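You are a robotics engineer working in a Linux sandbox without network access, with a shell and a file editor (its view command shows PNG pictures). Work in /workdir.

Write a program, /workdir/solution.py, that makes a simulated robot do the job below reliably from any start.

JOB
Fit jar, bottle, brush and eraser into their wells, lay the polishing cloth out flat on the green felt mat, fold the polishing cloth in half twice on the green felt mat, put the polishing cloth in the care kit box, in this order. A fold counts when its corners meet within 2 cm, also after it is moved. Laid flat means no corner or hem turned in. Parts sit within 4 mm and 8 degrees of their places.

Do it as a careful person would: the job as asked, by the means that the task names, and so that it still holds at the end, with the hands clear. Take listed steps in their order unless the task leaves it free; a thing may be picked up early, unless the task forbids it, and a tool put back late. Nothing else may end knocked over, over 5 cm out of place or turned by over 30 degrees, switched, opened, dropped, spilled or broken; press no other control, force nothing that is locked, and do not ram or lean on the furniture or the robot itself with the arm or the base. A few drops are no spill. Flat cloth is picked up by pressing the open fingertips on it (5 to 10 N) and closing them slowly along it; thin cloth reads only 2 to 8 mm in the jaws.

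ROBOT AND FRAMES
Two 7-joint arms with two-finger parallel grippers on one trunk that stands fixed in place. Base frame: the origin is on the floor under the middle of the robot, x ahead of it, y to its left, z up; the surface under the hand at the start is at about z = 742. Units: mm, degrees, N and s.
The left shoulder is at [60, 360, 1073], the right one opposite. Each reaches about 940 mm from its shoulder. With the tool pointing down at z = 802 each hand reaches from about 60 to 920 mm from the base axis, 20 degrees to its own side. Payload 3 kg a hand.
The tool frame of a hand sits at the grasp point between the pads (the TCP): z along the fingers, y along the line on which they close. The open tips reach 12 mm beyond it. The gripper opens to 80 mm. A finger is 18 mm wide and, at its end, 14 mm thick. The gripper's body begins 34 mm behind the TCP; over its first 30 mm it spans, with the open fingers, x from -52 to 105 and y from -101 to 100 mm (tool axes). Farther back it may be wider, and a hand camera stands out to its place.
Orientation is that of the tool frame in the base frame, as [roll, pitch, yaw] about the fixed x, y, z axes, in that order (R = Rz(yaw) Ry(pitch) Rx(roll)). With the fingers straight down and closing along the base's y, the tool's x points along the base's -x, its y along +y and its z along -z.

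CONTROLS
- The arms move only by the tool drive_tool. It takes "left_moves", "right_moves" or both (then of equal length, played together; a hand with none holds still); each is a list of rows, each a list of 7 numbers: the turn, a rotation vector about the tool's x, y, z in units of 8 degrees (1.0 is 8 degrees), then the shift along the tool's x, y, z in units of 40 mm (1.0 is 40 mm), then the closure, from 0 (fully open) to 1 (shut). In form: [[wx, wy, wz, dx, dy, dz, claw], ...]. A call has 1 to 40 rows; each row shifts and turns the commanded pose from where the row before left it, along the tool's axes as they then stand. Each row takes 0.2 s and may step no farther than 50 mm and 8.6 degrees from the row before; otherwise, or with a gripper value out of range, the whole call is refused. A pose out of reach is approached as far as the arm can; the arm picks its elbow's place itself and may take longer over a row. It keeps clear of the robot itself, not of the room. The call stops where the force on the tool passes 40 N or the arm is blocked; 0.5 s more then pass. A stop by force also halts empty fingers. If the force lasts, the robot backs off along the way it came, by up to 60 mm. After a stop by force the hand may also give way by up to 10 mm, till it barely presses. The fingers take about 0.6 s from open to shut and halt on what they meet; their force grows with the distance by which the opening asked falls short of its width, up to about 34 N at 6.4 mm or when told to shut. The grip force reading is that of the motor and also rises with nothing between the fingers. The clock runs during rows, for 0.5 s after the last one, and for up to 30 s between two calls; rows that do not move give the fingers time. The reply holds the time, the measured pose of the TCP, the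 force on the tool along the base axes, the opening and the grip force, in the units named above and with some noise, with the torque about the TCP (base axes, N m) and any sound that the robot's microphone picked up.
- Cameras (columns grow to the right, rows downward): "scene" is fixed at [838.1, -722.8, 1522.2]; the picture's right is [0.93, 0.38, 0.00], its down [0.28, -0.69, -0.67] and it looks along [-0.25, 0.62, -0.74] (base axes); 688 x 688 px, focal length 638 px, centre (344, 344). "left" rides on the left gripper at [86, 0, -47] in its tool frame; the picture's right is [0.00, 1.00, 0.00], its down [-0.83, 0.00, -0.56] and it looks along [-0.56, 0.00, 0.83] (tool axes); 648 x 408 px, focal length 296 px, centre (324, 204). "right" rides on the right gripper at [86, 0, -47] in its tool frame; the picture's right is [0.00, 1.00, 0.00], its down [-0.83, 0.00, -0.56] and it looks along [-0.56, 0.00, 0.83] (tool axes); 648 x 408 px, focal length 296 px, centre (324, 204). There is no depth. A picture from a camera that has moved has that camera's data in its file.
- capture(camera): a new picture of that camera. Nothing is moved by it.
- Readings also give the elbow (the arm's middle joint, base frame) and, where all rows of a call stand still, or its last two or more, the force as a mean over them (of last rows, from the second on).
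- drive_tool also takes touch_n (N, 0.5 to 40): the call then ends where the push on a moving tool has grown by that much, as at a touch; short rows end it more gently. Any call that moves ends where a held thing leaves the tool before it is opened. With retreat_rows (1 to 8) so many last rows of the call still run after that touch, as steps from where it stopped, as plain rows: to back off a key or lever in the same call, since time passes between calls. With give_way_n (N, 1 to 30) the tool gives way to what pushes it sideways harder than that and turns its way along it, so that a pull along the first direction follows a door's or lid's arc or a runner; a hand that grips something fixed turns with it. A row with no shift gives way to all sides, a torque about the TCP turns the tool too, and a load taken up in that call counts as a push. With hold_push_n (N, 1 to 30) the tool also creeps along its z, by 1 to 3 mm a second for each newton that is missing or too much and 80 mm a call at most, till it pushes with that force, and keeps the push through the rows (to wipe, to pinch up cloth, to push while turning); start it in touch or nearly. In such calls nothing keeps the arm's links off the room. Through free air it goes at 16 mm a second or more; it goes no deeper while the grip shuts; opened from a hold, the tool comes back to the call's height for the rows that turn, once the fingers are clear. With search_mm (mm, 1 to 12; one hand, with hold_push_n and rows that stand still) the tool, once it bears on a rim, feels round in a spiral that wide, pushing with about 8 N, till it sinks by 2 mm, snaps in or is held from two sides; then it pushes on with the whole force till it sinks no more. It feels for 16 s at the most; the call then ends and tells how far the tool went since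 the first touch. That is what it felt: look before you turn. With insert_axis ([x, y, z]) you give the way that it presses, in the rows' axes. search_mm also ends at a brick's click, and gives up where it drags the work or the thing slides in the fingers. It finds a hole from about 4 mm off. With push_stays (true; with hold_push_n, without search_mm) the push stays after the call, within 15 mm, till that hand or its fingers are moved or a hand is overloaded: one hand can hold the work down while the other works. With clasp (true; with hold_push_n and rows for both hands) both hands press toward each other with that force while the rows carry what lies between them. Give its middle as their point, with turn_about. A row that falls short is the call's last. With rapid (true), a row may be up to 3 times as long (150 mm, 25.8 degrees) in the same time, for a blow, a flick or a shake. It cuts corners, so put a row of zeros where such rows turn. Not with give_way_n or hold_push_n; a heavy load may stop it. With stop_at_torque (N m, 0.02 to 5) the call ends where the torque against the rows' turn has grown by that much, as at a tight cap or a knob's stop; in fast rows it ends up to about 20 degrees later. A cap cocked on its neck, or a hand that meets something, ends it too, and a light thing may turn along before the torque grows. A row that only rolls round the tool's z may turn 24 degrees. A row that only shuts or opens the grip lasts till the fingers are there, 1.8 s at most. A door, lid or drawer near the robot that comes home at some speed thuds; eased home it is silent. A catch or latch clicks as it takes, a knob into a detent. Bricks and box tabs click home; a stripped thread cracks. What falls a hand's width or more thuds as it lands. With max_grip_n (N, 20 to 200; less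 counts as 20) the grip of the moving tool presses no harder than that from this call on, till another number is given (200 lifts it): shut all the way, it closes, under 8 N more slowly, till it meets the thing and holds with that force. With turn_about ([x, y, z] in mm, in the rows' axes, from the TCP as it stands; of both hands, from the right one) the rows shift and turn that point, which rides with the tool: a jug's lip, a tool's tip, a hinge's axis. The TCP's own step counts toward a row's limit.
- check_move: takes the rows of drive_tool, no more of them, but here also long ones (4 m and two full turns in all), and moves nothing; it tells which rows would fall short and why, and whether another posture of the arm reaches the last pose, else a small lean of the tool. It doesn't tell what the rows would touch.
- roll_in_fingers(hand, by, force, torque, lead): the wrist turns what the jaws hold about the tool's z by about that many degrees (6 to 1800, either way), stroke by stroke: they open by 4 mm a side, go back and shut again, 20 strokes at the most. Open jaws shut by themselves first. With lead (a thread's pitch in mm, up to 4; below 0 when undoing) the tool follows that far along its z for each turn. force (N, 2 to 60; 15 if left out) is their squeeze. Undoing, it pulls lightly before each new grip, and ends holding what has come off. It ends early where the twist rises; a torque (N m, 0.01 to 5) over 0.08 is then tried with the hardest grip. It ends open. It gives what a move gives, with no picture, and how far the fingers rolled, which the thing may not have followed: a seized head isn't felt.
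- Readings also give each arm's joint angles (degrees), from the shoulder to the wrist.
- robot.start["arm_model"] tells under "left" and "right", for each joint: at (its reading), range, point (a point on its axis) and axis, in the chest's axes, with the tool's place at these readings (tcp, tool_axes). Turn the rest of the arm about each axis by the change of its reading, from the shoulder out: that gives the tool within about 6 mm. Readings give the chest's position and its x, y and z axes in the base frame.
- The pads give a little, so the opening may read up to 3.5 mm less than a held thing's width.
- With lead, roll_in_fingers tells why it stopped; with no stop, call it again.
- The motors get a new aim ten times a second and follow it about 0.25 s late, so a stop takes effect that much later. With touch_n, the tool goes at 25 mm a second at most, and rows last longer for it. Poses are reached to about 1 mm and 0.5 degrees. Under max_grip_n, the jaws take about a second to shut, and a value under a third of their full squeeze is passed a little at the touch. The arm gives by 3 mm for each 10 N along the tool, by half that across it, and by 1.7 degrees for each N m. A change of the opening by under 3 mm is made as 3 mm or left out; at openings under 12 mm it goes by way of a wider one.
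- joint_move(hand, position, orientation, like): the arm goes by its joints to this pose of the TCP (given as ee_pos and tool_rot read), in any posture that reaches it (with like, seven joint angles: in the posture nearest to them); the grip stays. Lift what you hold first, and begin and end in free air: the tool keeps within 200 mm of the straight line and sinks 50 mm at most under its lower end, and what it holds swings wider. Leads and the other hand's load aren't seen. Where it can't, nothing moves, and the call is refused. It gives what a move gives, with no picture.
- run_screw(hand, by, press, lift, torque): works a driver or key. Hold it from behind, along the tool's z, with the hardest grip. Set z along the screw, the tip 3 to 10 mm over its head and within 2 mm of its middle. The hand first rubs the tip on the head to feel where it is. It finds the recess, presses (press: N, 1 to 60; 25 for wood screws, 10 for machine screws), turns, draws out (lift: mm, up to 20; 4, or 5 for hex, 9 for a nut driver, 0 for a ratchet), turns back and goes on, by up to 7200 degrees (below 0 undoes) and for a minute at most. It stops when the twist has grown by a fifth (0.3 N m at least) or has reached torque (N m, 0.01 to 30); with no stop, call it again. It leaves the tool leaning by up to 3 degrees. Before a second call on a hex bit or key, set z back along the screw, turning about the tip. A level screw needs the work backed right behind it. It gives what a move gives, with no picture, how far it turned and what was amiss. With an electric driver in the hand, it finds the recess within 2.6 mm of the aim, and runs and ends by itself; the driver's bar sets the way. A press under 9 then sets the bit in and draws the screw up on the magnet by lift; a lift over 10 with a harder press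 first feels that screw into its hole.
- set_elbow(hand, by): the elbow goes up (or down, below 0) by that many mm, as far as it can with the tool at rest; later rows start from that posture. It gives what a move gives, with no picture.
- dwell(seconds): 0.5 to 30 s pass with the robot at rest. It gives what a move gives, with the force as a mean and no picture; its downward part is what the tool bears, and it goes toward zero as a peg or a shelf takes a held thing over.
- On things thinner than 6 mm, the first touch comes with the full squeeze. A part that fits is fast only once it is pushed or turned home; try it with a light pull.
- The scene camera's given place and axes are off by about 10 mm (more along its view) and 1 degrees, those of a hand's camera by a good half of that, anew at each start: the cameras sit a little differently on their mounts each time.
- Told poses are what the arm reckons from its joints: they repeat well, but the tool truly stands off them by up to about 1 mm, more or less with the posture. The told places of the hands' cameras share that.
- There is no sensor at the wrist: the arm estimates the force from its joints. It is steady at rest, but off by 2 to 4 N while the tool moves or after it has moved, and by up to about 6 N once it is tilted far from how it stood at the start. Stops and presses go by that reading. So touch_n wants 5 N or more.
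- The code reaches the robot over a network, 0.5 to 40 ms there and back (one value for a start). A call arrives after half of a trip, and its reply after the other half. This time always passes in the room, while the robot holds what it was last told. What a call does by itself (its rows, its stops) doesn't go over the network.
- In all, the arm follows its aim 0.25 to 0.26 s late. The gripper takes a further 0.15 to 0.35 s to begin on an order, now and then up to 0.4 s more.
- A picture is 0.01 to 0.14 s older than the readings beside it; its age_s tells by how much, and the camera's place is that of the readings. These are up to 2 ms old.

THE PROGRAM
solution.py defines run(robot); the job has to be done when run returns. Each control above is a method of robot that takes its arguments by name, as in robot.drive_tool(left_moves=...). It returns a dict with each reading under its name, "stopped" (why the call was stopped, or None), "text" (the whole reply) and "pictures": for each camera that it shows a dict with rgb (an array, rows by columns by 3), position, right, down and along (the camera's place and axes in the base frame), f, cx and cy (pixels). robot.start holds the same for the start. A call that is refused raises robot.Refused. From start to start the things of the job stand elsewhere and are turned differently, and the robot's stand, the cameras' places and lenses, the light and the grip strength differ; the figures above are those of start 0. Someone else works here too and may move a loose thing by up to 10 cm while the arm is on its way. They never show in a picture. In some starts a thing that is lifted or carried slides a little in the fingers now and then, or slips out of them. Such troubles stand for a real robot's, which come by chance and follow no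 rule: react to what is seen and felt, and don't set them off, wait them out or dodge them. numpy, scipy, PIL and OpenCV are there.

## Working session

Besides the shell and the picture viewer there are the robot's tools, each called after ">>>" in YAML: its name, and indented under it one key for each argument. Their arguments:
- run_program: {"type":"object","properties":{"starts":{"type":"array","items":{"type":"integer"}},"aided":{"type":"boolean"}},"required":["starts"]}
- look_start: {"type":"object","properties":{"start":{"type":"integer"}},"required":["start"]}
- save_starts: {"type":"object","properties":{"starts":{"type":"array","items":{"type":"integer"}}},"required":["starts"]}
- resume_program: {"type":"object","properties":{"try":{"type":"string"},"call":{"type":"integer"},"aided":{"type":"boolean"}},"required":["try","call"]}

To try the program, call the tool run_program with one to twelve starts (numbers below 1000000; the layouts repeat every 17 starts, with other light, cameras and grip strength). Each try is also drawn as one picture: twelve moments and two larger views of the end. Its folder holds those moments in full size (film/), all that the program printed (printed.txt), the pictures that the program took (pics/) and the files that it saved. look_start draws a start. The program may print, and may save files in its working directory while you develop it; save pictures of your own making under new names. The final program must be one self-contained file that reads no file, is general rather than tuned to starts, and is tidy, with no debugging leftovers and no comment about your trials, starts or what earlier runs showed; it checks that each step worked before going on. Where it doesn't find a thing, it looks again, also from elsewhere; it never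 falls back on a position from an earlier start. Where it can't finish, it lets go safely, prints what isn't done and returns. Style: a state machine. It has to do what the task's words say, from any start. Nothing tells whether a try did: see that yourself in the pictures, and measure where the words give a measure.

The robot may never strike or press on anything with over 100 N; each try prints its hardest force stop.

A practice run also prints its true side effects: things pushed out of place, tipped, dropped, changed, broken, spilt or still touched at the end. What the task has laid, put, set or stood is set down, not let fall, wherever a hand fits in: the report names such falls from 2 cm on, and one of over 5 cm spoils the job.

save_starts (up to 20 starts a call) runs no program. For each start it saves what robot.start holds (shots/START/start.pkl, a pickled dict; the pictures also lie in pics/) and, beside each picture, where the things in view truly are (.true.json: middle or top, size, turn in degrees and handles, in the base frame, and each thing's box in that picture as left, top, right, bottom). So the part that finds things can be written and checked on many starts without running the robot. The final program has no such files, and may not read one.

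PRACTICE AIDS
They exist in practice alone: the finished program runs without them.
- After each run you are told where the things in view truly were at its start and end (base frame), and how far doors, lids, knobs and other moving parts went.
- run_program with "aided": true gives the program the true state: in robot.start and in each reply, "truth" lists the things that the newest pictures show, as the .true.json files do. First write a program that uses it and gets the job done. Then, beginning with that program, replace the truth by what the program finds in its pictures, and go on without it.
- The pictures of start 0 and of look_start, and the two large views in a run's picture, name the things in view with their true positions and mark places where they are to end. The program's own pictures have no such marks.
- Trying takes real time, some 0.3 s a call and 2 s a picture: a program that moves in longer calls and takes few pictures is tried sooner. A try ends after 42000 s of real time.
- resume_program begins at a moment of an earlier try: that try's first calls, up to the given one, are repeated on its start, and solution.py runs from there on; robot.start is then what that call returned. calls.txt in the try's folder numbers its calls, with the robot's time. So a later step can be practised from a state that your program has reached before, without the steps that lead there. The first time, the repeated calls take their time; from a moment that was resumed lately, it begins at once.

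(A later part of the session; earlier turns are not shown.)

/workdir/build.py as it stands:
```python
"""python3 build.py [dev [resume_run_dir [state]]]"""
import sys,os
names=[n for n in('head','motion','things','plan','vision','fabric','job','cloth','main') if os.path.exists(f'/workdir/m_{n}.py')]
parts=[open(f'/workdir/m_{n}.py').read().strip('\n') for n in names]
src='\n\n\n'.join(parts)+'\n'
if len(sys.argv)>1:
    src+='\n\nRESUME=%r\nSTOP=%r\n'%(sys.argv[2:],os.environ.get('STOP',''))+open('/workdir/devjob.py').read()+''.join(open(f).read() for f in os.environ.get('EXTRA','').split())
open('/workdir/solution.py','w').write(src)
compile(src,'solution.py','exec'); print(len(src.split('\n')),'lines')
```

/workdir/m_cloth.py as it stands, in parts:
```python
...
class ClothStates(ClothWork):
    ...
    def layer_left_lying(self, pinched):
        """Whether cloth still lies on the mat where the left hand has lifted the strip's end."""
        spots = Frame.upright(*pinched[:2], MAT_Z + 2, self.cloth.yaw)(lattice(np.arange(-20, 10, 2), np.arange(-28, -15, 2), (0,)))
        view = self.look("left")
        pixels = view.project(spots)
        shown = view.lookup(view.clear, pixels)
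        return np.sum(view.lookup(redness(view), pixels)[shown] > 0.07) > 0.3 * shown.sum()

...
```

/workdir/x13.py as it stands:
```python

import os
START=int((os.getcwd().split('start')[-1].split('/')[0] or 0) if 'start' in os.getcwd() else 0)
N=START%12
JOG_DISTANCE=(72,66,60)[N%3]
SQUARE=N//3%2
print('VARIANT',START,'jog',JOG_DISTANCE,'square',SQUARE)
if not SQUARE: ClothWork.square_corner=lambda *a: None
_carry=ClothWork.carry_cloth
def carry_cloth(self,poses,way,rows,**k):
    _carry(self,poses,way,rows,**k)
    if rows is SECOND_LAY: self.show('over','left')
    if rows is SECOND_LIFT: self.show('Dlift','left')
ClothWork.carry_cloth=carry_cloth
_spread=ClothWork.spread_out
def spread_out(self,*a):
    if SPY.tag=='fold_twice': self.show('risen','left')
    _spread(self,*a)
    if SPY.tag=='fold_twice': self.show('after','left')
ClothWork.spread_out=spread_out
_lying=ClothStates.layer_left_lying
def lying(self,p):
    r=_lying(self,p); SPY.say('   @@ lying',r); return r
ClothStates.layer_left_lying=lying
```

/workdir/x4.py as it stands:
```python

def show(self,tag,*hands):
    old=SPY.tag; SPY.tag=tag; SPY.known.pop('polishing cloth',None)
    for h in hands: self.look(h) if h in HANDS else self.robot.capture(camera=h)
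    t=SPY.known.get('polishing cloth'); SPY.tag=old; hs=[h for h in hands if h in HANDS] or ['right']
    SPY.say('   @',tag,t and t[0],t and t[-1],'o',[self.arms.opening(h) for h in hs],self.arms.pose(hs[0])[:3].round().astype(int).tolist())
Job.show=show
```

```bash
cd /workdir && cat m_job.py m_fabric.py
```

```text
# ---------------------------------------------------------------------------
# The job
# ---------------------------------------------------------------------------

OTHER = {"left": "right", "right": "left"}
SURE = 0.55
PART_GRIP_N = 30


class GiveUp(Exception):
    """The job can't go on."""


@dataclass
class Hold:
    """A part in a hand: grip is the tool's frame in the part's, goal is where the part is going."""
    hand: str
    part: Part
    grip: Frame
    goal: Frame
    into_well: bool
    may_lean: bool = False
    release: np.ndarray = None
    first_look: Frame = None
    misses: int = 0


class Workplace:
    """The robot with what it knows about the table."""

    def __init__(self, robot):
        self.robot = robot
        self.arms = Arms(robot)
        self.cameras = {hand: Camera() for hand in HANDS}
        self.mat = self.box = None
        self.places = {}
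        self.hints = {}
        self.seated = []

    def view(self, hand, picture):
        return View(self.cameras[hand], picture, Frame.of_tool(self.arms.pose(hand)), self.arms.opening(hand))

    def look(self, hand):
        return self.view(hand, self.robot.capture(camera=hand)["pictures"][hand])

    def bring(self, hand, pose, gap=FULL_OPENING, height=TRAVEL_Z):
        """Moves one empty hand to pose, with the other one out of its way."""
        other = OTHER[hand]
        if np.linalg.norm(self.arms.aim[other][:3] - PARK[other][:3]) > 10:
            self.arms.travel({other: PARK[other]}, {other: FULL_OPENING})
        self.arms.travel({hand: pose}, {hand: gap}, height)

    def look_at(self, target, height=1000, turn=0, pitches=STEEP):
        """A picture of target by the hand nearer to it, turned so far from pointing straight at it."""
        hand = "right" if target[1] < 40 else "left"
        yaw = bearing(target[:2] - SHOULDERS[hand][:2]) / 2 + (turn if hand == "right" else -turn)
        self.bring(hand, look_pose(hand, target[:2], height, yaw, pitches))
        return self.look(hand)

    def obstacles(self, but=None):
        return box_obstacles(self.box) + [Obstacle.of_part(part, place) for part, place in self.places.items()
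                                          if part != but]

    def floor(self, points):
        """The points moved down or up onto whatever level lies under them."""
        local = self.box.inverse()(points)
        inside = np.all(np.abs(local[:, :2]) < np.array(BOX_SIZE) / 2, axis=1)
        level = np.where(local[:, 0] > TRAY_CENTRE[0] + TRAY_SIZE[0] / 2, INSERT_TOP, TRAY_FLOOR)
        return np.c_[points[:, :2], np.where(inside, level, MAT_Z)]

    def spots(self, part, points):
        """Those of the points, brought onto the floor, where no other part stands."""
        spots = self.floor(points)
        for other, place in self.places.items():
            if other != part:
                spots = spots[Obstacle.of_part(other, place).beside(spots) > 4]
        return spots

    def spot_part(self, part, views, points):
        """Looks for a part standing over one of the points and notes its place. Returns whether it was found."""
        score, place = find_part(part, views, self.spots(part, points))
        if score < 0.35:
            return False
        model = fit_part(part, views, place, (5, 5, 0), 8 * UP)
        if score > SURE or model.support > 0.7:
            self.places[part] = model.place
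        return part in self.places

    def doubt(self, part):
        """Forgets a part's place, but for where to look first."""
        self.hints[part] = self.places.pop(part)(part.middle)

    def unscreened(self, view):
        return view.behind(*[place(corners(part)) for part, place in self.places.items()])

    def check_box(self, view):
        """Fits the box anew, after a search if it is not where it was."""
        view = self.unscreened(view)
        for start in (lambda: self.box, lambda: find_box([view], self.mat)[1]):
            model = Model(start() or self.box, box_outline(self.seated), (5, 5, 0, 0, 0, 1), darker_inside=True)
            fit([model], [view], (5, 2, 1))
            if model.support > 0.8:
                self.box = model.place
                self.places.update({part: part.seat(self.box) for part in self.seated})
                return

    def sits_in_well(self, part, views):
        seat = part.seat(self.box)
        model = Model(seat, part_outline(part, INSERT_TOP - WELL_FLOOR), (1, 1, 6, 0, 0, 0))
        views = [view.behind(*[place(corners(other)) for other, place in self.places.items() if other != part])
                 for view in views]
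        fit([model], views, (5, 2, 1))
        coloured = part_probes(part).agreement(views, seat.origin[None], seat.axes)[0] > 0.1
        return coloured and model.support > 0.65 and np.abs(model.place.origin - seat.origin).max() < 3

    def check_seat(self, part, views):
        """Notes the part as seated if the pictures show it down in its well. Returns whether they do."""
        if self.sits_in_well(part, views):
            self.hints.pop(part, None)
            self.places[part] = part.seat(self.box)
            self.seated.append(part)
        return part in self.seated


class PartStates(Workplace):
    """The states that bring the parts into their wells. Each returns the next state."""

    hold = None

    @property
    def part(self):
        return next((part for part in PARTS if part not in self.seated), None)

    def survey(self):
        """Finds mat, box and parts, and learns from them how the hand cameras sit."""
        views = {hand: [] for hand in HANDS}

        def look_from(**targets):
            self.arms.travel({hand: look_pose(hand, *target) for hand, target in targets.items()},
                             dict.fromkeys(HANDS, FULL_OPENING))
            for hand in HANDS:
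                views[hand].append(self.look(hand))

        look_from(left=((590, 200), 1030, 0), right=((590, -220), 1030, 0))
        look_from(left=((760, 200), 1030, 0), right=((760, -220), 1030, 0))
        for hand in HANDS:
            self.cameras[hand].balance(views[hand])
        score, self.mat = find_mat(views["left"] + views["right"])
        if score < SURE:
            return self.survey
        mat = Model(self.mat, mat_outline, (60, 60, 0, 0, 0, 5), darker_inside=True)
        fit([mat], views["left"] + views["right"], (30, 15, 8))
        score, self.box = find_box(views["right"], mat.place)
        if score < SURE:
            return self.survey
        wells, far_end = self.box((90, 0, 0))[:2], mat.place((-40, 290, 0))[:2]
        look_from(left=(far_end, 960, -90), right=(wells, 900, 0))
        look_from(left=(far_end, 930, -20), right=(wells, 890, 80))
        look_from(left=(far_end, 960, 50), right=(wells, 900, 155))
        everything = views["left"] + views["right"]
        fit([mat], everything, (30, 20, 12, 6), self.cameras.values())
        box = Model(find_box(views["right"], mat.place)[1], box_outline(()), (15, 15, 0, 0, 0, 5), darker_inside=True)
        fit([mat, box], everything, (6, 4, 2, 1, 1), self.cameras.values())
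        if min(mat.support, box.support) < 0.75:
            return self.survey
        self.mat, self.box = mat.place, box.place
        for part in PARTS:
            self.spot_part(part, views["left"][:3] + views["right"][:2], self.mat(part_area()))
        return self.choose_part

    def choose_part(self):
        if self.part is None:
            return self.study_cloth
        if self.hints:
            return self.inspect_part
        return self.take_part if len(self.places) == len(PARTS) else self.search_part

    def search_part(self):
        """Looks from one place after another for a part whose place is not known."""
        part = next(part for part in PARTS if part not in self.places)
        area, best = self.mat(part_area()), (0.4, None)
        for offset, turn in (((-60, -80), 0), ((-60, 160), 0), ((-40, -300), 0), ((80, -80), 70), ((80, 160), 70),
                             ((-200, 0), 0), ((40, -300), 90), ((-60, 330), 0)):
            view = self.look_at(self.mat((*offset, 0)), 1020, turn)
            if self.spot_part(part, [view], area):
                return self.choose_part
            best = max(best, find_any_way(part, [view], self.spots(part, area[::3])), key=lambda found: found[0])
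            if best[0] > 0.8:
                break
        if best[1] is None:
            raise GiveUp(f"the {part.name} was not found")
        self.hints[part] = best[1](part.middle)
        return self.inspect_part

    def inspect_part(self):
        """Looks from three sides at the place where a part should be, and finds how it stands or lies."""
        part, hint = self.hints.popitem()
        views = [self.look_at(hint, 910, turn, SLANTING) for turn in (-50, 20, 100)]
        if np.linalg.norm(hint - self.box.origin) < 220:
            self.check_box(views[1].behind(hint + lattice(*[(-30, 30)] * 3)))
        if part is not self.part or not self.check_seat(part, views):
            merit, place = find_any_way(part, [self.unscreened(view) for view in views], self.spots(part, around(hint, 130, 6)))
            if merit > SURE:
                self.places[part] = place
        return self.choose_part

    def free_places(self, part, near):
        """Places on the mat or in the tray where a part can be stood, the roomiest and nearest first."""
        spots = self.mat(lattice(np.arange(-130, 0, 25), np.arange(-130, 150, 25), (0,)))
        spots = spots[spots[:, 1] < 40]
        room = np.min([obstacle.beside(spots) for obstacle in self.obstacles(but=part)], axis=0)
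        spots = np.vstack([spots, self.box((*TRAY_CENTRE, TRAY_FLOOR - MAT_Z))])
        order = np.argsort(-np.minimum([*room, 95], 110) + np.linalg.norm(spots - near, axis=1) / 20)
        return [Frame.upright(*spots[k], self.mat.yaw + yaw) for k in order[:3] for yaw in (90 * (part is ERASER), 45, 135)]

    def plan_transfer(self, part):
        """The hand, grasp and goal for a part: its well, else a free place to stand it on, else one to lay it on."""
        place, obstacles, seat = self.places[part], self.obstacles(but=part), part.seat(self.box)
        fallen, free = place.tilt > UPRIGHT, self.free_places(part, place.origin)
        options = [("right", seat)] * (not fallen) + list(product(HANDS[::-1], free))
        if fallen:
            as_it_lies = [Frame(spot.origin - place.axes @ part.middle * (1, 1, 0), place.axes) for spot in free[::3]]
            options += product(HANDS[::-1], [laid_down(part, spot) for spot in free] + as_it_lies)
        for hand, goal in options:
            transfer = best_transfer(hand, part, place, goal, obstacles)
            if transfer:
                grasp, side, grip = transfer
                return Hold(hand, part, grip, goal, goal is seat, fallen), grasp, side
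        raise GiveUp(f"no hand can take the {part.name}")

    def take_part(self):
        part, arms = self.part, self.arms
        hold, grasp, side = self.plan_transfer(part)
        hand = hold.hand
        self.bring(hand, at_height(grasp, TRAVEL_Z), open_gap(part, hold.grip))
        views = [self.look(hand)]
        if not self.still_there(part, views[0]):
            return self.choose_part
        arms.go(hand, at_height(grasp, max(grasp[2] + 35, Obstacle.of_part(part, side).top + 20)), step=30)
        views.append(self.look(hand))
        model = fit_part(part, views, side, *((vec(2, 2, 2), 1) if hold.may_lean else ((5, 5, 0), 5 * UP)))
        self.doubt(part)
        if model.support < 0.55:
            return self.choose_part
        grasp = (model.place @ hold.grip).as_pose(grasp[3])
        arms.go(hand, raised(grasp, 25), step=25, rest=0)
        if arms.go(hand, grasp, step=5, touch_n=10):
            return self.choose_part
        arms.home_in(hand, grasp, tolerance=0.8, tries=3)
        arms.set_gap({hand: 0}, max_grip_n=PART_GRIP_N)
        miss = model.place.inverse()(arms.pose(hand)[:3]) - hold.grip.origin
        closing = hold.grip.axes[:, 1]
        hold.grip = Frame(hold.grip.origin + miss - closing * (miss @ closing), hold.grip.axes)
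        self.hold = hold
        if not self.holding():
            return self.let_go
        if part.round:
            hold.first_look = self.in_hand(self.look(hand), hold.grip.inverse(), [(0, 0)], 2)
        return self.carry_part

    def still_there(self, part, view):
        """Checks the loose parts in a close picture; False if the part to take or a neighbour has been moved."""
        for other, place in list(self.places.items()):
            if other in self.seated or (other != part and not view.lookup(view.clear, view.project(place(corners(other)))).all()):
                continue
            model = Model(place, part_outline(other), (3, 3, 0, 0, 0, 0))
            fit([model], [view], (4, 2))
            if model.support < 0.6 and part_probes(other).agreement([view], place.origin[None], place.axes)[0] < 0.3:
                self.doubt(other)
        return not self.hints

    def holding(self):
        return -6 < self.arms.opening(self.hold.hand) - self.hold.part.span(self.hold.grip) < 4

    def in_hand(self, view, start, slides, slack):
        """The held part's frame in the tool's: the best fit from start on, with each of some slides (ahead, up)."""
        closing = self.hold.grip.axes[:, 1]
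        freedom = (*(0.4 + slack * (1 - np.abs(closing))), *(slack * np.abs(closing)))
        models = [Model(view.tool @ start.nudged(vec(*(ahead * np.cross(closing, UP) + up * UP), 0, 0, 0)),
                        part_outline(self.hold.part), freedom) for ahead, up in slides]
        for model in models:
            fit([model], [view], (4, 2, 1))
        best = max(enumerate(models), key=lambda pair: pair[1].support - 0.01 * pair[0])[1]
        return view.tool.inverse() @ best.place

    def slid_grip(self, view):
        """The grip as it is now, judged by how the part has shifted in the picture since it was taken."""
        hold = self.hold
        now = self.in_hand(view, hold.first_look, [(0, 0), (0, -6), (7, -4), (-7, -4), (0, -12)], 5)
        return hold.grip @ hold.first_look @ now.inverse()

    def carry_part(self):
        hold, arms = self.hold, self.arms
        start, obstacles = arms.aim[hold.hand], self.obstacles()
        _, hold.release = best_release(hold.hand, hold.part, hold.grip, hold.goal, obstacles, start[3], hold.may_lean)
        hover = raised(hold.release, 15 + (INSERT_TOP - WELL_FLOOR) * hold.into_well)
        cargo = hold.grip.inverse()(np.vstack([band.vertices[::5] for band in LOOKS[hold.part]]))
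        arms.go(hold.hand, *low_route(hold.hand, start, hover, cargo, obstacles), hover, step=35)
        if not self.holding():
            return self.let_go
        return self.insert_part if hold.into_well else self.stand_part

    def insert_part(self):
        """Lowers the part into its well; where it meets the rim, it comes again a little to one side."""
        hold, arms = self.hold, self.arms
        hand, view = hold.hand, self.look(hold.hand)
        self.check_box(view.behind((view.tool @ hold.grip.inverse())(corners(hold.part))))
        seat = hold.part.seat(self.box)
        if np.linalg.norm(seat.origin - hold.goal.origin) > 5:
            hold.goal = seat
            return self.carry_part
        seat = seat @ hold.goal.inverse() @ Frame.of_tool(hold.release) @ hold.grip.inverse()
        grip = self.slid_grip(view) if hold.part.round else hold.grip
        slide = (hold.grip @ grip.inverse())(hold.part.middle) - hold.part.middle
        sunk_grip = Frame(hold.grip.origin - slide[2] * UP, hold.grip.axes)
        if hold.misses >= 6 or np.linalg.norm(slide) > 11:
            hold.grip, hold.goal, hold.into_well = sunk_grip, self.free_places(hold.part, seat.origin)[0], False
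            return self.carry_part
        if (np.linalg.norm(slide[:2]) < 2) != (hold.misses == 1):
            grip = sunk_grip
        offset = heading(135 * hold.misses) * min(0.4 * hold.misses + 0.5, 2.2) * (hold.misses > hold.part.round)
        release = (seat @ grip).as_pose(hold.release[3]) + vec(*offset, 0, 0, 0, 0)
        depth = INSERT_TOP - WELL_FLOOR
        arms.go(hand, raised(release, depth + 5), step=8)
        arms.home_in(hand, raised(release, depth + 5), grip.inverse().origin)
        entry = arms.aim[hand]
        if not arms.go(hand, raised(entry, -10), step=2.5, rest=0, touch_n=6):
            arms.go(hand, raised(entry, -depth - 9), step=3, rest=0, touch_n=7)
        if not self.holding() or arms.pose(hand)[2] < release[2] + depth / 2:
            return self.let_go
        hold.misses += 1
        arms.go(hand, raised(release, depth + 8), step=8)
        return self.insert_part if self.holding() else self.let_go

    def stand_part(self):
        hold = self.hold
        self.arms.go(hold.hand, raised(hold.release, -6), step=3, rest=0, touch_n=6)
        return self.let_go

    def let_go(self):
        """Opens the fingers, lifts them clear, and sees whether the part sits in its well."""
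        hold, arms, self.hold = self.hold, self.arms, None
        hand, part = hold.hand, hold.part
        pose = arms.aim[hand]
        self.hints[part] = (Frame.of_tool(pose) @ hold.grip.inverse())(part.middle)
        if arms.opening(hand) > 15:
            arms.set_gap({hand: min(FULL_OPENING, arms.opening(hand) + (8 if hold.into_well else 20))})
        arms.go(hand, at_height(pose, max(pose[2], TRAVEL_Z)), step=25)
        if hold.into_well:
            view = self.look(hand)
            self.check_box(view.behind(part.seat(self.box)(corners(part))))
            self.check_seat(part, [view])
        return self.choose_part


def part_area():
    return lattice(np.arange(-300, 240, 5), np.arange(-450, 450, 5), (0,))
# ---------------------------------------------------------------------------
# The looks of the cloth
# ---------------------------------------------------------------------------

CLOTH_SIDE = 302.0


def redness(view):
    red, green, blue = cv2.split(view.colours)
    return np.minimum(red - green, 3 * (green - blue)) / (red + green + 0.05)


class Silhouette:
    """The cloth from above: the largest patch of ground that is orange in every view that shows it."""

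    def __init__(self, views, centre, level=MAT_Z + 2):
        origin = np.round(centre[:2]) - (400, 560)
        ground = lattice(origin[0] + np.arange(800), origin[1] + np.arange(1120), (level,)).reshape(1120, 800, 3)
        seen, bare = np.zeros((2, *ground.shape[:2]), bool)
        for view in views:
            pixels = view.project(ground).astype(np.float32)
            shown = view.lookup(view.clear, pixels)
            seen |= shown
            bare |= shown & (cv2.remap(redness(view), pixels, None, cv2.INTER_LINEAR) < 0.07)
        mask = cv2.morphologyEx((seen & ~bare).astype(np.uint8), cv2.MORPH_OPEN, np.ones((3, 3)))
        contours = cv2.findContours(mask, cv2.RETR_EXTERNAL, cv2.CHAIN_APPROX_NONE)[0]
        contour = max(contours, key=cv2.contourArea, default=np.zeros((1, 1, 2), np.int32))
        inside = cv2.fillPoly(np.zeros_like(mask), [contour], 1)
        self.rim = contour[:, 0] + origin
        self.points = ground[inside > 0][:, :2]
        self.centre = self.points.mean(axis=0)
        self.share = len(self.points) / CLOTH_SIDE ** 2
        hidden = ndimage.binary_dilation(~seen, iterations=3)[contour[:, 0, 1], contour[:, 0, 0]]
        self.cut = self.rim[hidden]

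    @property
    def found(self):
        return self.share > 0.08

    @property
    def whole(self):
        return self.found and len(self.cut) < 15

    @property
    def yaw(self):
        """The turn of the smallest rectangle round it, between -45 and 45 degrees."""
        return wrap(cv2.minAreaRect(self.rim.astype(np.float32))[2], 90)

    def extent(self, direction):
        return np.ptp(self.rim @ heading(direction))

    def edge(self, direction, aside=0.0, length=110.0):
        """The middle and the outward bearing of a stretch of the rim that faces in direction."""
        out, left = heading(direction), heading(direction + 90)
        local = (self.rim - self.centre) @ np.c_[left, out] - (aside, 0)
        stations = np.arange(-length / 2, length / 2 + 1, 5)
        depths = [local[np.abs(local[:, 0] - station) < 2, 1].max(initial=-np.inf) for station in stations]
        met = np.isfinite(depths)
        slope, depth = np.polyfit(stations[met], np.array(depths)[met], 1)
        return self.centre + left * aside + out * depth, direction - math.degrees(math.atan(slope))

    def corners(self, yaw):
        """Its outermost points: near left, near right, far right and far left."""
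        return np.array([self.rim[np.argmax(self.rim @ heading(yaw + turn))] for turn in (135, 225, 315, 45)])

    def worst_corner(self):
        """Of the points where its edges would meet, the one farthest off the rim: how far, the point, its bearing."""
        found = []
        for direction in self.yaw + np.arange(0, 360, 90):
            (first, facing), (second, turned_facing) = self.edge(direction, 80, 60), self.edge(direction + 90, -80, 60)
            normals = np.array([heading(facing), heading(turned_facing)])
            point = np.linalg.lstsq(normals, np.sum(normals * (first, second), axis=1), rcond=None)[0]
            found.append((np.linalg.norm(self.rim - point, axis=1).min(), point, direction + 45))
        return max(found, key=lambda corner: corner[0])

    @property
    def spread(self):
        return self.share > 0.985

    @property
    def flat(self):
        return self.spread and self.worst_corner()[0] < 7

    def folded(self, times):
        """Whether it has the outline of a cloth folded in half so many times."""
        short, long = sorted(self.extent(self.yaw + turn) for turn in (0, 90))
        if times == 1:
            return 0.47 < self.share < 0.59 and short < 172 and 285 < long < 328
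        return 0.22 < self.share < 0.34 and long < 190

    def stayed(self, view, slack):
        """Whether a later picture still shows cloth all over it, but for slack along the rim."""
        points = self.points[::23]
        points = points[[cv2.pointPolygonTest(self.rim.astype(np.float32), point.tolist(), True) > slack for point in points]]
        pixels = view.project(np.insert(points, 2, MAT_Z + 2, axis=1))
        shown = view.lookup(view.clear, pixels)
        return np.sum(view.lookup(redness(view), pixels)[shown] < 0.07) < 8 + 0.01 * shown.sum()
```

```bash
cd /workdir && cat m_plan.py; cat fs.py pk2.py sc.py st.py dry.py
```

```text
# ---------------------------------------------------------------------------
# Room for the hand
# ---------------------------------------------------------------------------


def lattice(xs, ys, zs):
    return np.stack(np.meshgrid(xs, ys, zs), -1).reshape(-1, 3).astype(float)


HAND_BODY = np.vstack([lattice((-22, 0, 22), np.linspace(-101, 101, 17), (-34, -55, -80)),
                       lattice((-52, -37), np.linspace(-20, 20, 4), (-34, -70)),
                       lattice(np.linspace(40, 105, 6), np.linspace(-22, 22, 5), (-34,)),
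                       lattice((-50, 0, 50), (-50, 0, 50), (-110, -160, -210))])


def finger_points(gap):
    half = np.vstack([lattice((-9, 0, 9), (gap / 2, gap / 2 + 14), (TIP_LENGTH, 0)),
                      lattice((-11, 11), (gap / 2 + 20,), (-14,)), lattice((-13, 13), (gap / 2 + 32,), (-30,))])
    return np.vstack([half, half * (1, -1, 1)])


@dataclass
class Obstacle:
    """An upright prism with a rounded rectangle for its footprint."""
    place: Frame
    half: tuple
    radius: float
    top: float

    @staticmethod
    def of_part(part, place):
        if part.round and place.tilt < UPRIGHT:
            return Obstacle(place, (0, 0), part.size[0] / 2, place.origin[2] + part.size[2])
        halves = place.axes * part.size / 2
        longest = halves[:, np.argmax(np.linalg.norm(halves[:2], axis=0))]
        middle = Frame.upright(*place(part.middle), bearing(longest))
        extent = np.abs(middle.axes.T @ halves).sum(axis=1)
        return Obstacle(middle, extent[:2], 0, middle.origin[2] + extent[2])

    def beside(self, points):
        local = np.abs(self.place.inverse()(points)[..., :2]) - self.half
        return np.linalg.norm(np.maximum(local, 0), axis=-1) - self.radius

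    def distance(self, points):
        return np.maximum(self.beside(points), points[..., 2] - self.top)


def box_obstacles(box):
    length, width = BOX_SIZE
    walls = [((side * length / 2, 0), (0, width / 2)) for side in (-1, 1)]
    walls += [((0, side * width / 2), (length / 2, 0)) for side in (-1, 1)]
    return [Obstacle(box @ Frame.upright(*middle, 0, 0), half, 3, BOX_TOP) for middle, half in walls] + [
        Obstacle(box @ Frame.upright(101, 0, 0, 0), (40, width / 2), 0, INSERT_TOP),
        Obstacle(box, (length / 2, width / 2), 0, TRAY_FLOOR)]


def clearance(points, obstacles):
    return min(obstacle.distance(points).min() for obstacle in obstacles)


def hand_clearance(pose, gap, obstacles):
    points = Frame.of_tool(pose)(np.vstack([HAND_BODY, finger_points(gap)]))
    return min(clearance(points, obstacles), points[:, 2].min() - MAT_Z)


def open_gap(part, grip):
    return min(FULL_OPENING, part.span(grip) + 22)


def corners(part):
    length, width, height = part.size
    return lattice((-length / 2, length / 2), (-width / 2, width / 2), (0, height))


def standing_grips(part, place):
    """Ways to hold a standing part: each the part's place and the tool's frame on it."""
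    for turn, shift, pitch in product(range(0, 360, 15 if part.round else 180), part.grip_shifts, part.pitches):
        grip = Frame.of_tool(vec(shift, 0, part.grip_height, part.grip_turn, pitch, 0))
        yield place @ Frame.upright(0, 0, 0, turn), grip


def fallen_grips(part, place, goal):
    """Holds across a level width of a fallen part, with the fingers slanting down both where it lies and at goal."""
    for spin, turn in product((0, 180), (0,) if part.round else (0, 90)):
        side = place @ Frame.upright(0, 0, 0, spin)
        if abs((side.axes @ turned(turn))[2, 1]) > 0.5:
            continue
        for shift, drop, pitch in product((-8, 0, 8), (2, 10, 22) + (40, 55) * (part is BOTTLE), range(-175, 180, 10)):
            grip = Frame.of_tool(vec(*heading(turn) * shift, part.size[2] - drop, turn, pitch, 0))
            at_goal = min((goal.axes @ turned(other_spin) @ grip.axes)[2, 2] for other_spin in (0, 180))
            if (side @ grip).axes[2, 2] < -0.6 and at_goal < -0.4 and grip.inverse()(corners(part))[:, 2].min() > -31:
                yield side, grip


def laid_down(part, place):
    """The part on its side over an upright place, with its top toward the robot."""
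    return Frame(place.origin + (part.size[2] / 2, 0, 0), turned(wrap(place.yaw, 90), 90) @ turned(90 * (not part.round)))


def reachable_pose(hand, tool):
    """The tool frame as a pose whose yaw lies in the middle of the hand's range."""
    return tool.as_pose(bearing(tool.origin - SHOULDERS[hand]) + sum(YAW_RANGE[hand]) / 2)


def ease(hand, pose, gap, obstacles, room):
    """How comfortable a pose is; below zero where it can't be taken."""
    return min(reach_margin(hand, pose) / 30, (hand_clearance(pose, gap, obstacles) - room) / (2 * room), 1.0)


def best_release(hand, part, grip, goal, obstacles, from_yaw, may_lean=False):
    """The easiest pose that stands a part, held by grip, on goal; it may lean where it rights itself."""
    lean = 0.5 * math.degrees(math.atan2(min(part.size[:2]), part.size[2]))
    choices = []
    for turn, tilt in product(range(0, 360, 15 if part.round else 180), (0, lean, -lean) if may_lean else (0,)):
        place = (goal @ Frame.upright(0, 0, 0, turn)).nudged(vec(0, 0, 0, *tilt * grip.axes[:, 1]))
        place.origin[2] += goal.origin[2] - place(corners(part))[:, 2].min()
        pose = reachable_pose(hand, place @ grip)
        comfort = ease(hand, pose, part.span(grip) + 6, obstacles, 1.5)
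        choices.append((comfort - abs(pose[3] - from_yaw) / 2000 - abs(tilt) / 100, pose))
    return max(choices, key=lambda choice: choice[0])


def best_transfer(hand, part, place, goal, obstacles):
    """The grasp pose and the grip that make both taking and setting down easiest, or None."""
    fallen = place.tilt > UPRIGHT
    choices = []
    for side, grip in fallen_grips(part, place, goal) if fallen else standing_grips(part, place):
        grasp = reachable_pose(hand, side @ grip)
        taking = ease(hand, grasp, open_gap(part, grip), obstacles, 1.5 if fallen else 4.0)
        if taking > 0:
            outward = bearing(grasp[:2] - SHOULDERS[hand][:2])
            shallow = np.linalg.norm(grip.origin - part.middle) / 40 * fallen
            awkward = abs(grasp[4]) / 200 + max(0.0, -grasp[4]) / 60 + abs(grasp[3] - outward) / 2000
            choices.append((taking - shallow - awkward, grasp, side, grip))
    best = None
    for taking, grasp, side, grip in sorted(choices, key=lambda choice: -choice[0])[:40]:
        setting, _ = best_release(hand, part, grip, goal, obstacles, grasp[3], fallen)
        if setting > -0.1 and (best is None or taking + setting > best[0]):
            best = (taking + setting, grasp, side, grip)
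    return best and best[1:]


STEEP = (-20, -10, 0, 10, 20)
SLANTING = (15, 5, -5, -20)


def look_pose(hand, target, height, yaw, pitches=STEEP):
    """A pose at that height from which the hand's camera sees target above the fingers."""
    for pitch in pitches:
        axes = tool_axes(vec(0, 0, 0, yaw, pitch, 0))
        lens, ray = axes @ (86, 0, -47), axes @ (-0.44, 0, 0.9)
        position = vec(*target, MAT_Z) - ray * (MAT_Z - height - lens[2]) / ray[2] - lens
        pose = vec(*position, yaw, pitch, 0)
        if reach_margin(hand, pose) > 8:
            break
    return pose


def low_route(hand, start, end, cargo, obstacles, headroom=15.0):
    """Poses from over start to over end that keep a load (points in the tool frame) as low as things allow."""
    body = np.vstack([HAND_BODY, finger_points(50), cargo])
    middle = (start + end) / 2
    best = None
    for detour in [(0, 0), *product((-180, -120, -60), (-120, 0, 120))]:
        via = middle + vec(*detour, 0, 0, 0, 0)
        legs = [np.linspace(a, b, 2 + int(np.linalg.norm((b - a) * (1, 1, 0, 4, 4, 4)) / 22))[:-1]
                for a, b in ((start, via), (via, end))]
        poses = np.vstack([*legs, end])
        margins = [reach_margin(hand, pose) for pose in poses]
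        if best and min(margins) < min(0, margins[0], margins[-1]) - 3:
            continue
        points = np.array([Frame.of_tool(pose)(body) for pose in poses])
        lifts = MAT_Z - points[..., 2].min(axis=1)
        for obstacle in obstacles:
            lifts = np.maximum(lifts, np.where(obstacle.beside(points) < 20, obstacle.top - points[..., 2], -np.inf).max(axis=1))
        apart = np.abs(np.subtract.outer(*[np.arange(len(poses))] * 2))
        poses[:, 2] = (poses[:, 2] + lifts + headroom - 22 * np.maximum(apart - 1, 0)).max(axis=1)
        cost = np.sum(poses[:, 2] - start[2] + 10)
        if best is None or cost < best[0]:
            best = cost, poses
    return best[1]
# python3 fs.py RUN: corners relative to c0 at each stage of fold 2 and after
import sys,glob,re,numpy as np
skip=sys.argv[2].split(',') if len(sys.argv)>2 else []
for d in sorted(glob.glob('/workdir/runs/'+sys.argv[1]+'*'),key=lambda d:int(d.split('start')[-1])):
    print(d.split('start')[-1],*[l[l.find('VARIANT')+11:] for l in open(d+'/printed.txt').read().split('\n') if 'VARIANT' in l]); st=''; on=False; cur=None; last=None
    def out(tag,extra=''):
        C=cur; M=max(np.linalg.norm(a-b) for a in C for b in C)
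        if tag not in skip: print('   %-7s c0 %d,%d |'%(tag,*C[0][:2]),' '.join('%d,%d,%d'%(*(p-C[0])[:2],p[2]-742) for p in C[1:]),'M%d'%M if M<200 else '',extra)
    for l in open(d+'/trace.txt'):
        if l.startswith('=='):
            if on and st in('take_packet','check_packet'): out(st[:5])
            st=l.split()[1]
            if st=='fold_twice': on=True; out('strip')
        m=re.match(r'\s+truth polishing cloth (\[\[.*\]\])(.*)',l)
        if m: cur=np.array(eval(m[1]))
        if on and l.startswith('   @ '): out(l.split()[1],l[l.find(' o '):].strip().split('] ')[0] if 'lift' in l else '')
        if on and l.startswith('#') and re.search('out of reach|passed its|blocked',l): print('      !',st,l[l.rfind('(row'):][:70] if 'reach' in l else l[20:130])
# corners relative to c0 at every look from the pat on, in the packet's own frame (u: along fold-2 flip, v: toward the open edge)
import sys,glob,re,numpy as np
for d in sorted(sum([glob.glob('/workdir/runs/'+r+'*') for r in sys.argv[1:]],[])):
    st='';on=False;out=[]
    for l in open(d+'/trace.txt'):
        if l.startswith('=='):
            st=l.split()[1]
            if st=='fold_twice': out=[]
            on=on or st=='place_packet'
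        m=re.match(r'\s+truth polishing cloth (\[\[.*\]\])(.*)',l)
        if m and (on or st=='fold_twice'):
            C=np.array(eval(m[1])); M=max(np.linalg.norm(a-b) for a in C for b in C); D=(C[1:]-C[0])[:,:2]
            if st.startswith(('check','knock','jog')): D=D@np.array([[0,-1],[1,0]])
            t='%s %s M%d'%(st[:2],' '.join('%d,%d'%tuple(p) for p in D),M)
            if st=='fold_twice': out=[t]
            elif not out or out[-1][3:]!=t[3:]: out.append(t)
    print(d[-3:],' | '.join(out))
# first scoop of each try: where L's TCP stood relative to B's corner, forces, outcome
import sys,glob,re,numpy as np
for r in sys.argv[1:]:
  for d in sorted(glob.glob('/workdir/runs/'+r+'*')):
    cur=None;on=False;prev=None;done=False;info=None
    for l in open(d+'/trace.txt'):
        if l.startswith('== fold_twice'): on=True
        m=re.match(r'\s+truth polishing cloth (\[\[.*\]\])(.*)',l)
        if m and not info: cur=np.array(eval(m[1]))
        if on and l.startswith('#') and '| l' in l:
            g=re.search(r'\| l (\[.*?\]) (\[.*?\]) F(\[.*?\]) o([\d.]+).*\| r (\[.*?\]) (\[.*?\]) F(\[.*?\]) o([\d.]+)',l)
            if g and 'max_grip_n\': 200' in l and not info:
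                P=eval(prev[1]); Q=eval(prev[5])
                info='L-c1 %+.0f,%+.0f z%.1f F%.0f rot%s| c2-c1 %+d,%+d | R z%.1f F%.0f | after: L F%s o%s R F%s'%(P[0]-cur[1,0],P[1]-cur[1,1],P[2],eval(prev[3])[2],eval(prev[2])[0],*(cur[2]-cur[1])[:2],Q[2],eval(prev[7])[2],np.round(eval(g[3])).astype(int).tolist(),g[4],np.round(eval(g[7])).astype(int).tolist())
            if g: prev=g
        if on and l.startswith('   @ Dlift'):
            C=np.array(eval(re.search(r'\[\[.*?\]\]',l)[0])); ok='MISS' if C[1,2]<772 else 'ride' if C[2,2]>795 else 'ok'
            print(d[-3:],ok.ljust(4),info,re.search(r' o \[([\d.]+)',l)[1]); break
# python3 st.py RUN...: states run in each try, compact
import sys,glob,re
from itertools import groupby
AB={'smooth_cloth':'sm','centre_cloth':'ce','fold_once':'F1','fold_twice':'F2','free_corner':'CORNER','hang_out':'HANG','place_strip':'ps','place_packet':'pp','take_packet':'tp','stow_packet':'st','check_packet':'ck','check_parts':'cp','inspect_part':'insp','search_part':'SEARCH','stand_part':'stand','take_part':'t','insert_part':'i','square_packet':'sq'}
for r in sys.argv[1:]:
  for d in sorted(glob.glob('/workdir/runs/'+r+'*'),key=lambda d:int(d.split('start')[-1])):
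    try: S=[l.split()[1] for l in open(d+'/trace.txt') if l.startswith('==')]
    except: continue
    S=[AB.get(s,s) for s in S if s not in('choose_part','let_go','carry_part','study_cloth','survey')]
    P=open(d+'/printed.txt').read(); m=re.search(r'Stopped: (.*)',P); n=re.search(r'Not done: (.*)',P)
    k=next((i for i,s in enumerate(S) if s in('sm','ce','F1')),len(S))
    print(d.split('/')[-1].replace('start',''),'t%d i%d'%(S[:k].count('t'),S[:k].count('i')),' '.join(s+(str(c) if c>1 else '') for s,c in((s,len(list(g))) for s,g in groupby(S[k:]))),'|',m[1][:50] if m else '', n[1][:30] if n and not m else '')
"""python3 dry.py RUN state [state...]: runs states of solution.py on a kinematic stand-in, with the cloth as the snapshot had it"""
import sys,glob,os,numpy as np,types
from scipy.spatial.transform import Rotation as R
os.makedirs('/tmp/dry_start9',exist_ok=True); os.chdir('/tmp/dry_start9')
G={'__name__':'solution'}; m=types.ModuleType('solution'); sys.modules['solution']=m; G=m.__dict__
exec(compile(open('/workdir/solution.py').read(),'solution.py','exec'),G)
class Fake:
    class Refused(Exception): pass
    def __init__(s): s.n=0
    def dwell(s,**k): return s.start
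    def drive_tool(s,**k):
        r=dict(s.start); s.n+=1; out=[]
        for h in('left','right'):
            rows=k.get(h+'_moves')
            if not rows: continue
            p=np.array(r[h+'_ee_pos']); A=R.from_euler('xyz',r[h+'_tool_rot'],degrees=True).as_matrix(); worst=999; low=999
            for row in rows:
                assert np.linalg.norm(row[:3])*8<=8.6 and np.linalg.norm(row[3:6])*40<=50,row
                p=p+A@row[3:6]*40; A=A@R.from_rotvec(np.array(row[:3])*8,degrees=True).as_matrix()
                pose=G['pose_from'](p,A,s.job.arms.aim[h][3]); worst=min(worst,G['reach_margin'](h,pose))
                low=min(low,G['clearance'](G['Frame'].of_tool(pose)(G['HAND_BODY']),s.job.obstacles()),G['Frame'].of_tool(pose)(G['HAND_BODY'])[:,2].min()-742)
            r[h+'_ee_pos']=p.tolist(); r[h+'_tool_rot']=R.from_matrix(A).as_euler('xyz',degrees=True).tolist(); r[h+'_opening']=max(4.4,80*(1-rows[-1][6]))
            out.append('%s %s o%.0f reach %.0f body %.0f'%(h[0],pose.round().astype(int).tolist(),r[h+'_opening'],worst,low))
        r['stopped']=None; r['text']=''; s.start=r; print(s.n,len(rows or k['left_moves']),*out); return r
f=Fake(); G['SPY']=types.SimpleNamespace(tag='',say=print,known={})
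def snap(name): return G['unpick'](open(sorted(glob.glob('/workdir/runs/%s*/snap_*_%s.pkl'%(sys.argv[1],name)))[-1],'rb'),f)[1]
for a in sys.argv[2:]:
    state,src,mv=(a+'::').split(':')[:3]; d=snap(src or state); f.start=d['arms'].reading; P=f.start.setdefault('pictures',{}); P.setdefault('scene',{'f':638.3})
    if mv:
        t,x,y=map(float,mv.split(',')); c=d['cloth']; M=G['turned'](t)[:2,:2]
        c.rim=(c.rim-c.centre)@M.T+(x,y); c.points=(c.points-c.centre)@M.T+(x,y); c.centre=np.array([x,y])
    job=G['Job'].__new__(G['Job']); job.__dict__.update(d); f.job=job
    job.see_cloth=lambda *a: job.cloth; job.cloth_stayed=lambda *a: True; job.show=lambda *a: print('   ',a); job.look=lambda h: None
    print('==',state,job.cloth.centre,job.cloth.yaw)
    try: print('->',getattr(job,state)())
    except G['GiveUp'] as e: print('GiveUp',e)
```

```bash
cd /workdir && sed -i 's/> 0.3 \* shown.sum()/> 0.12 * shown.sum()/' m_cloth.py && sed -i 's/job.look=lambda h: None/job.look=lambda h: None; job.layer_left_lying=lambda *a: False/' dry.py && EXTRA="x4.py x13.py" python3 build.py dev
```

```text
1906 lines
```

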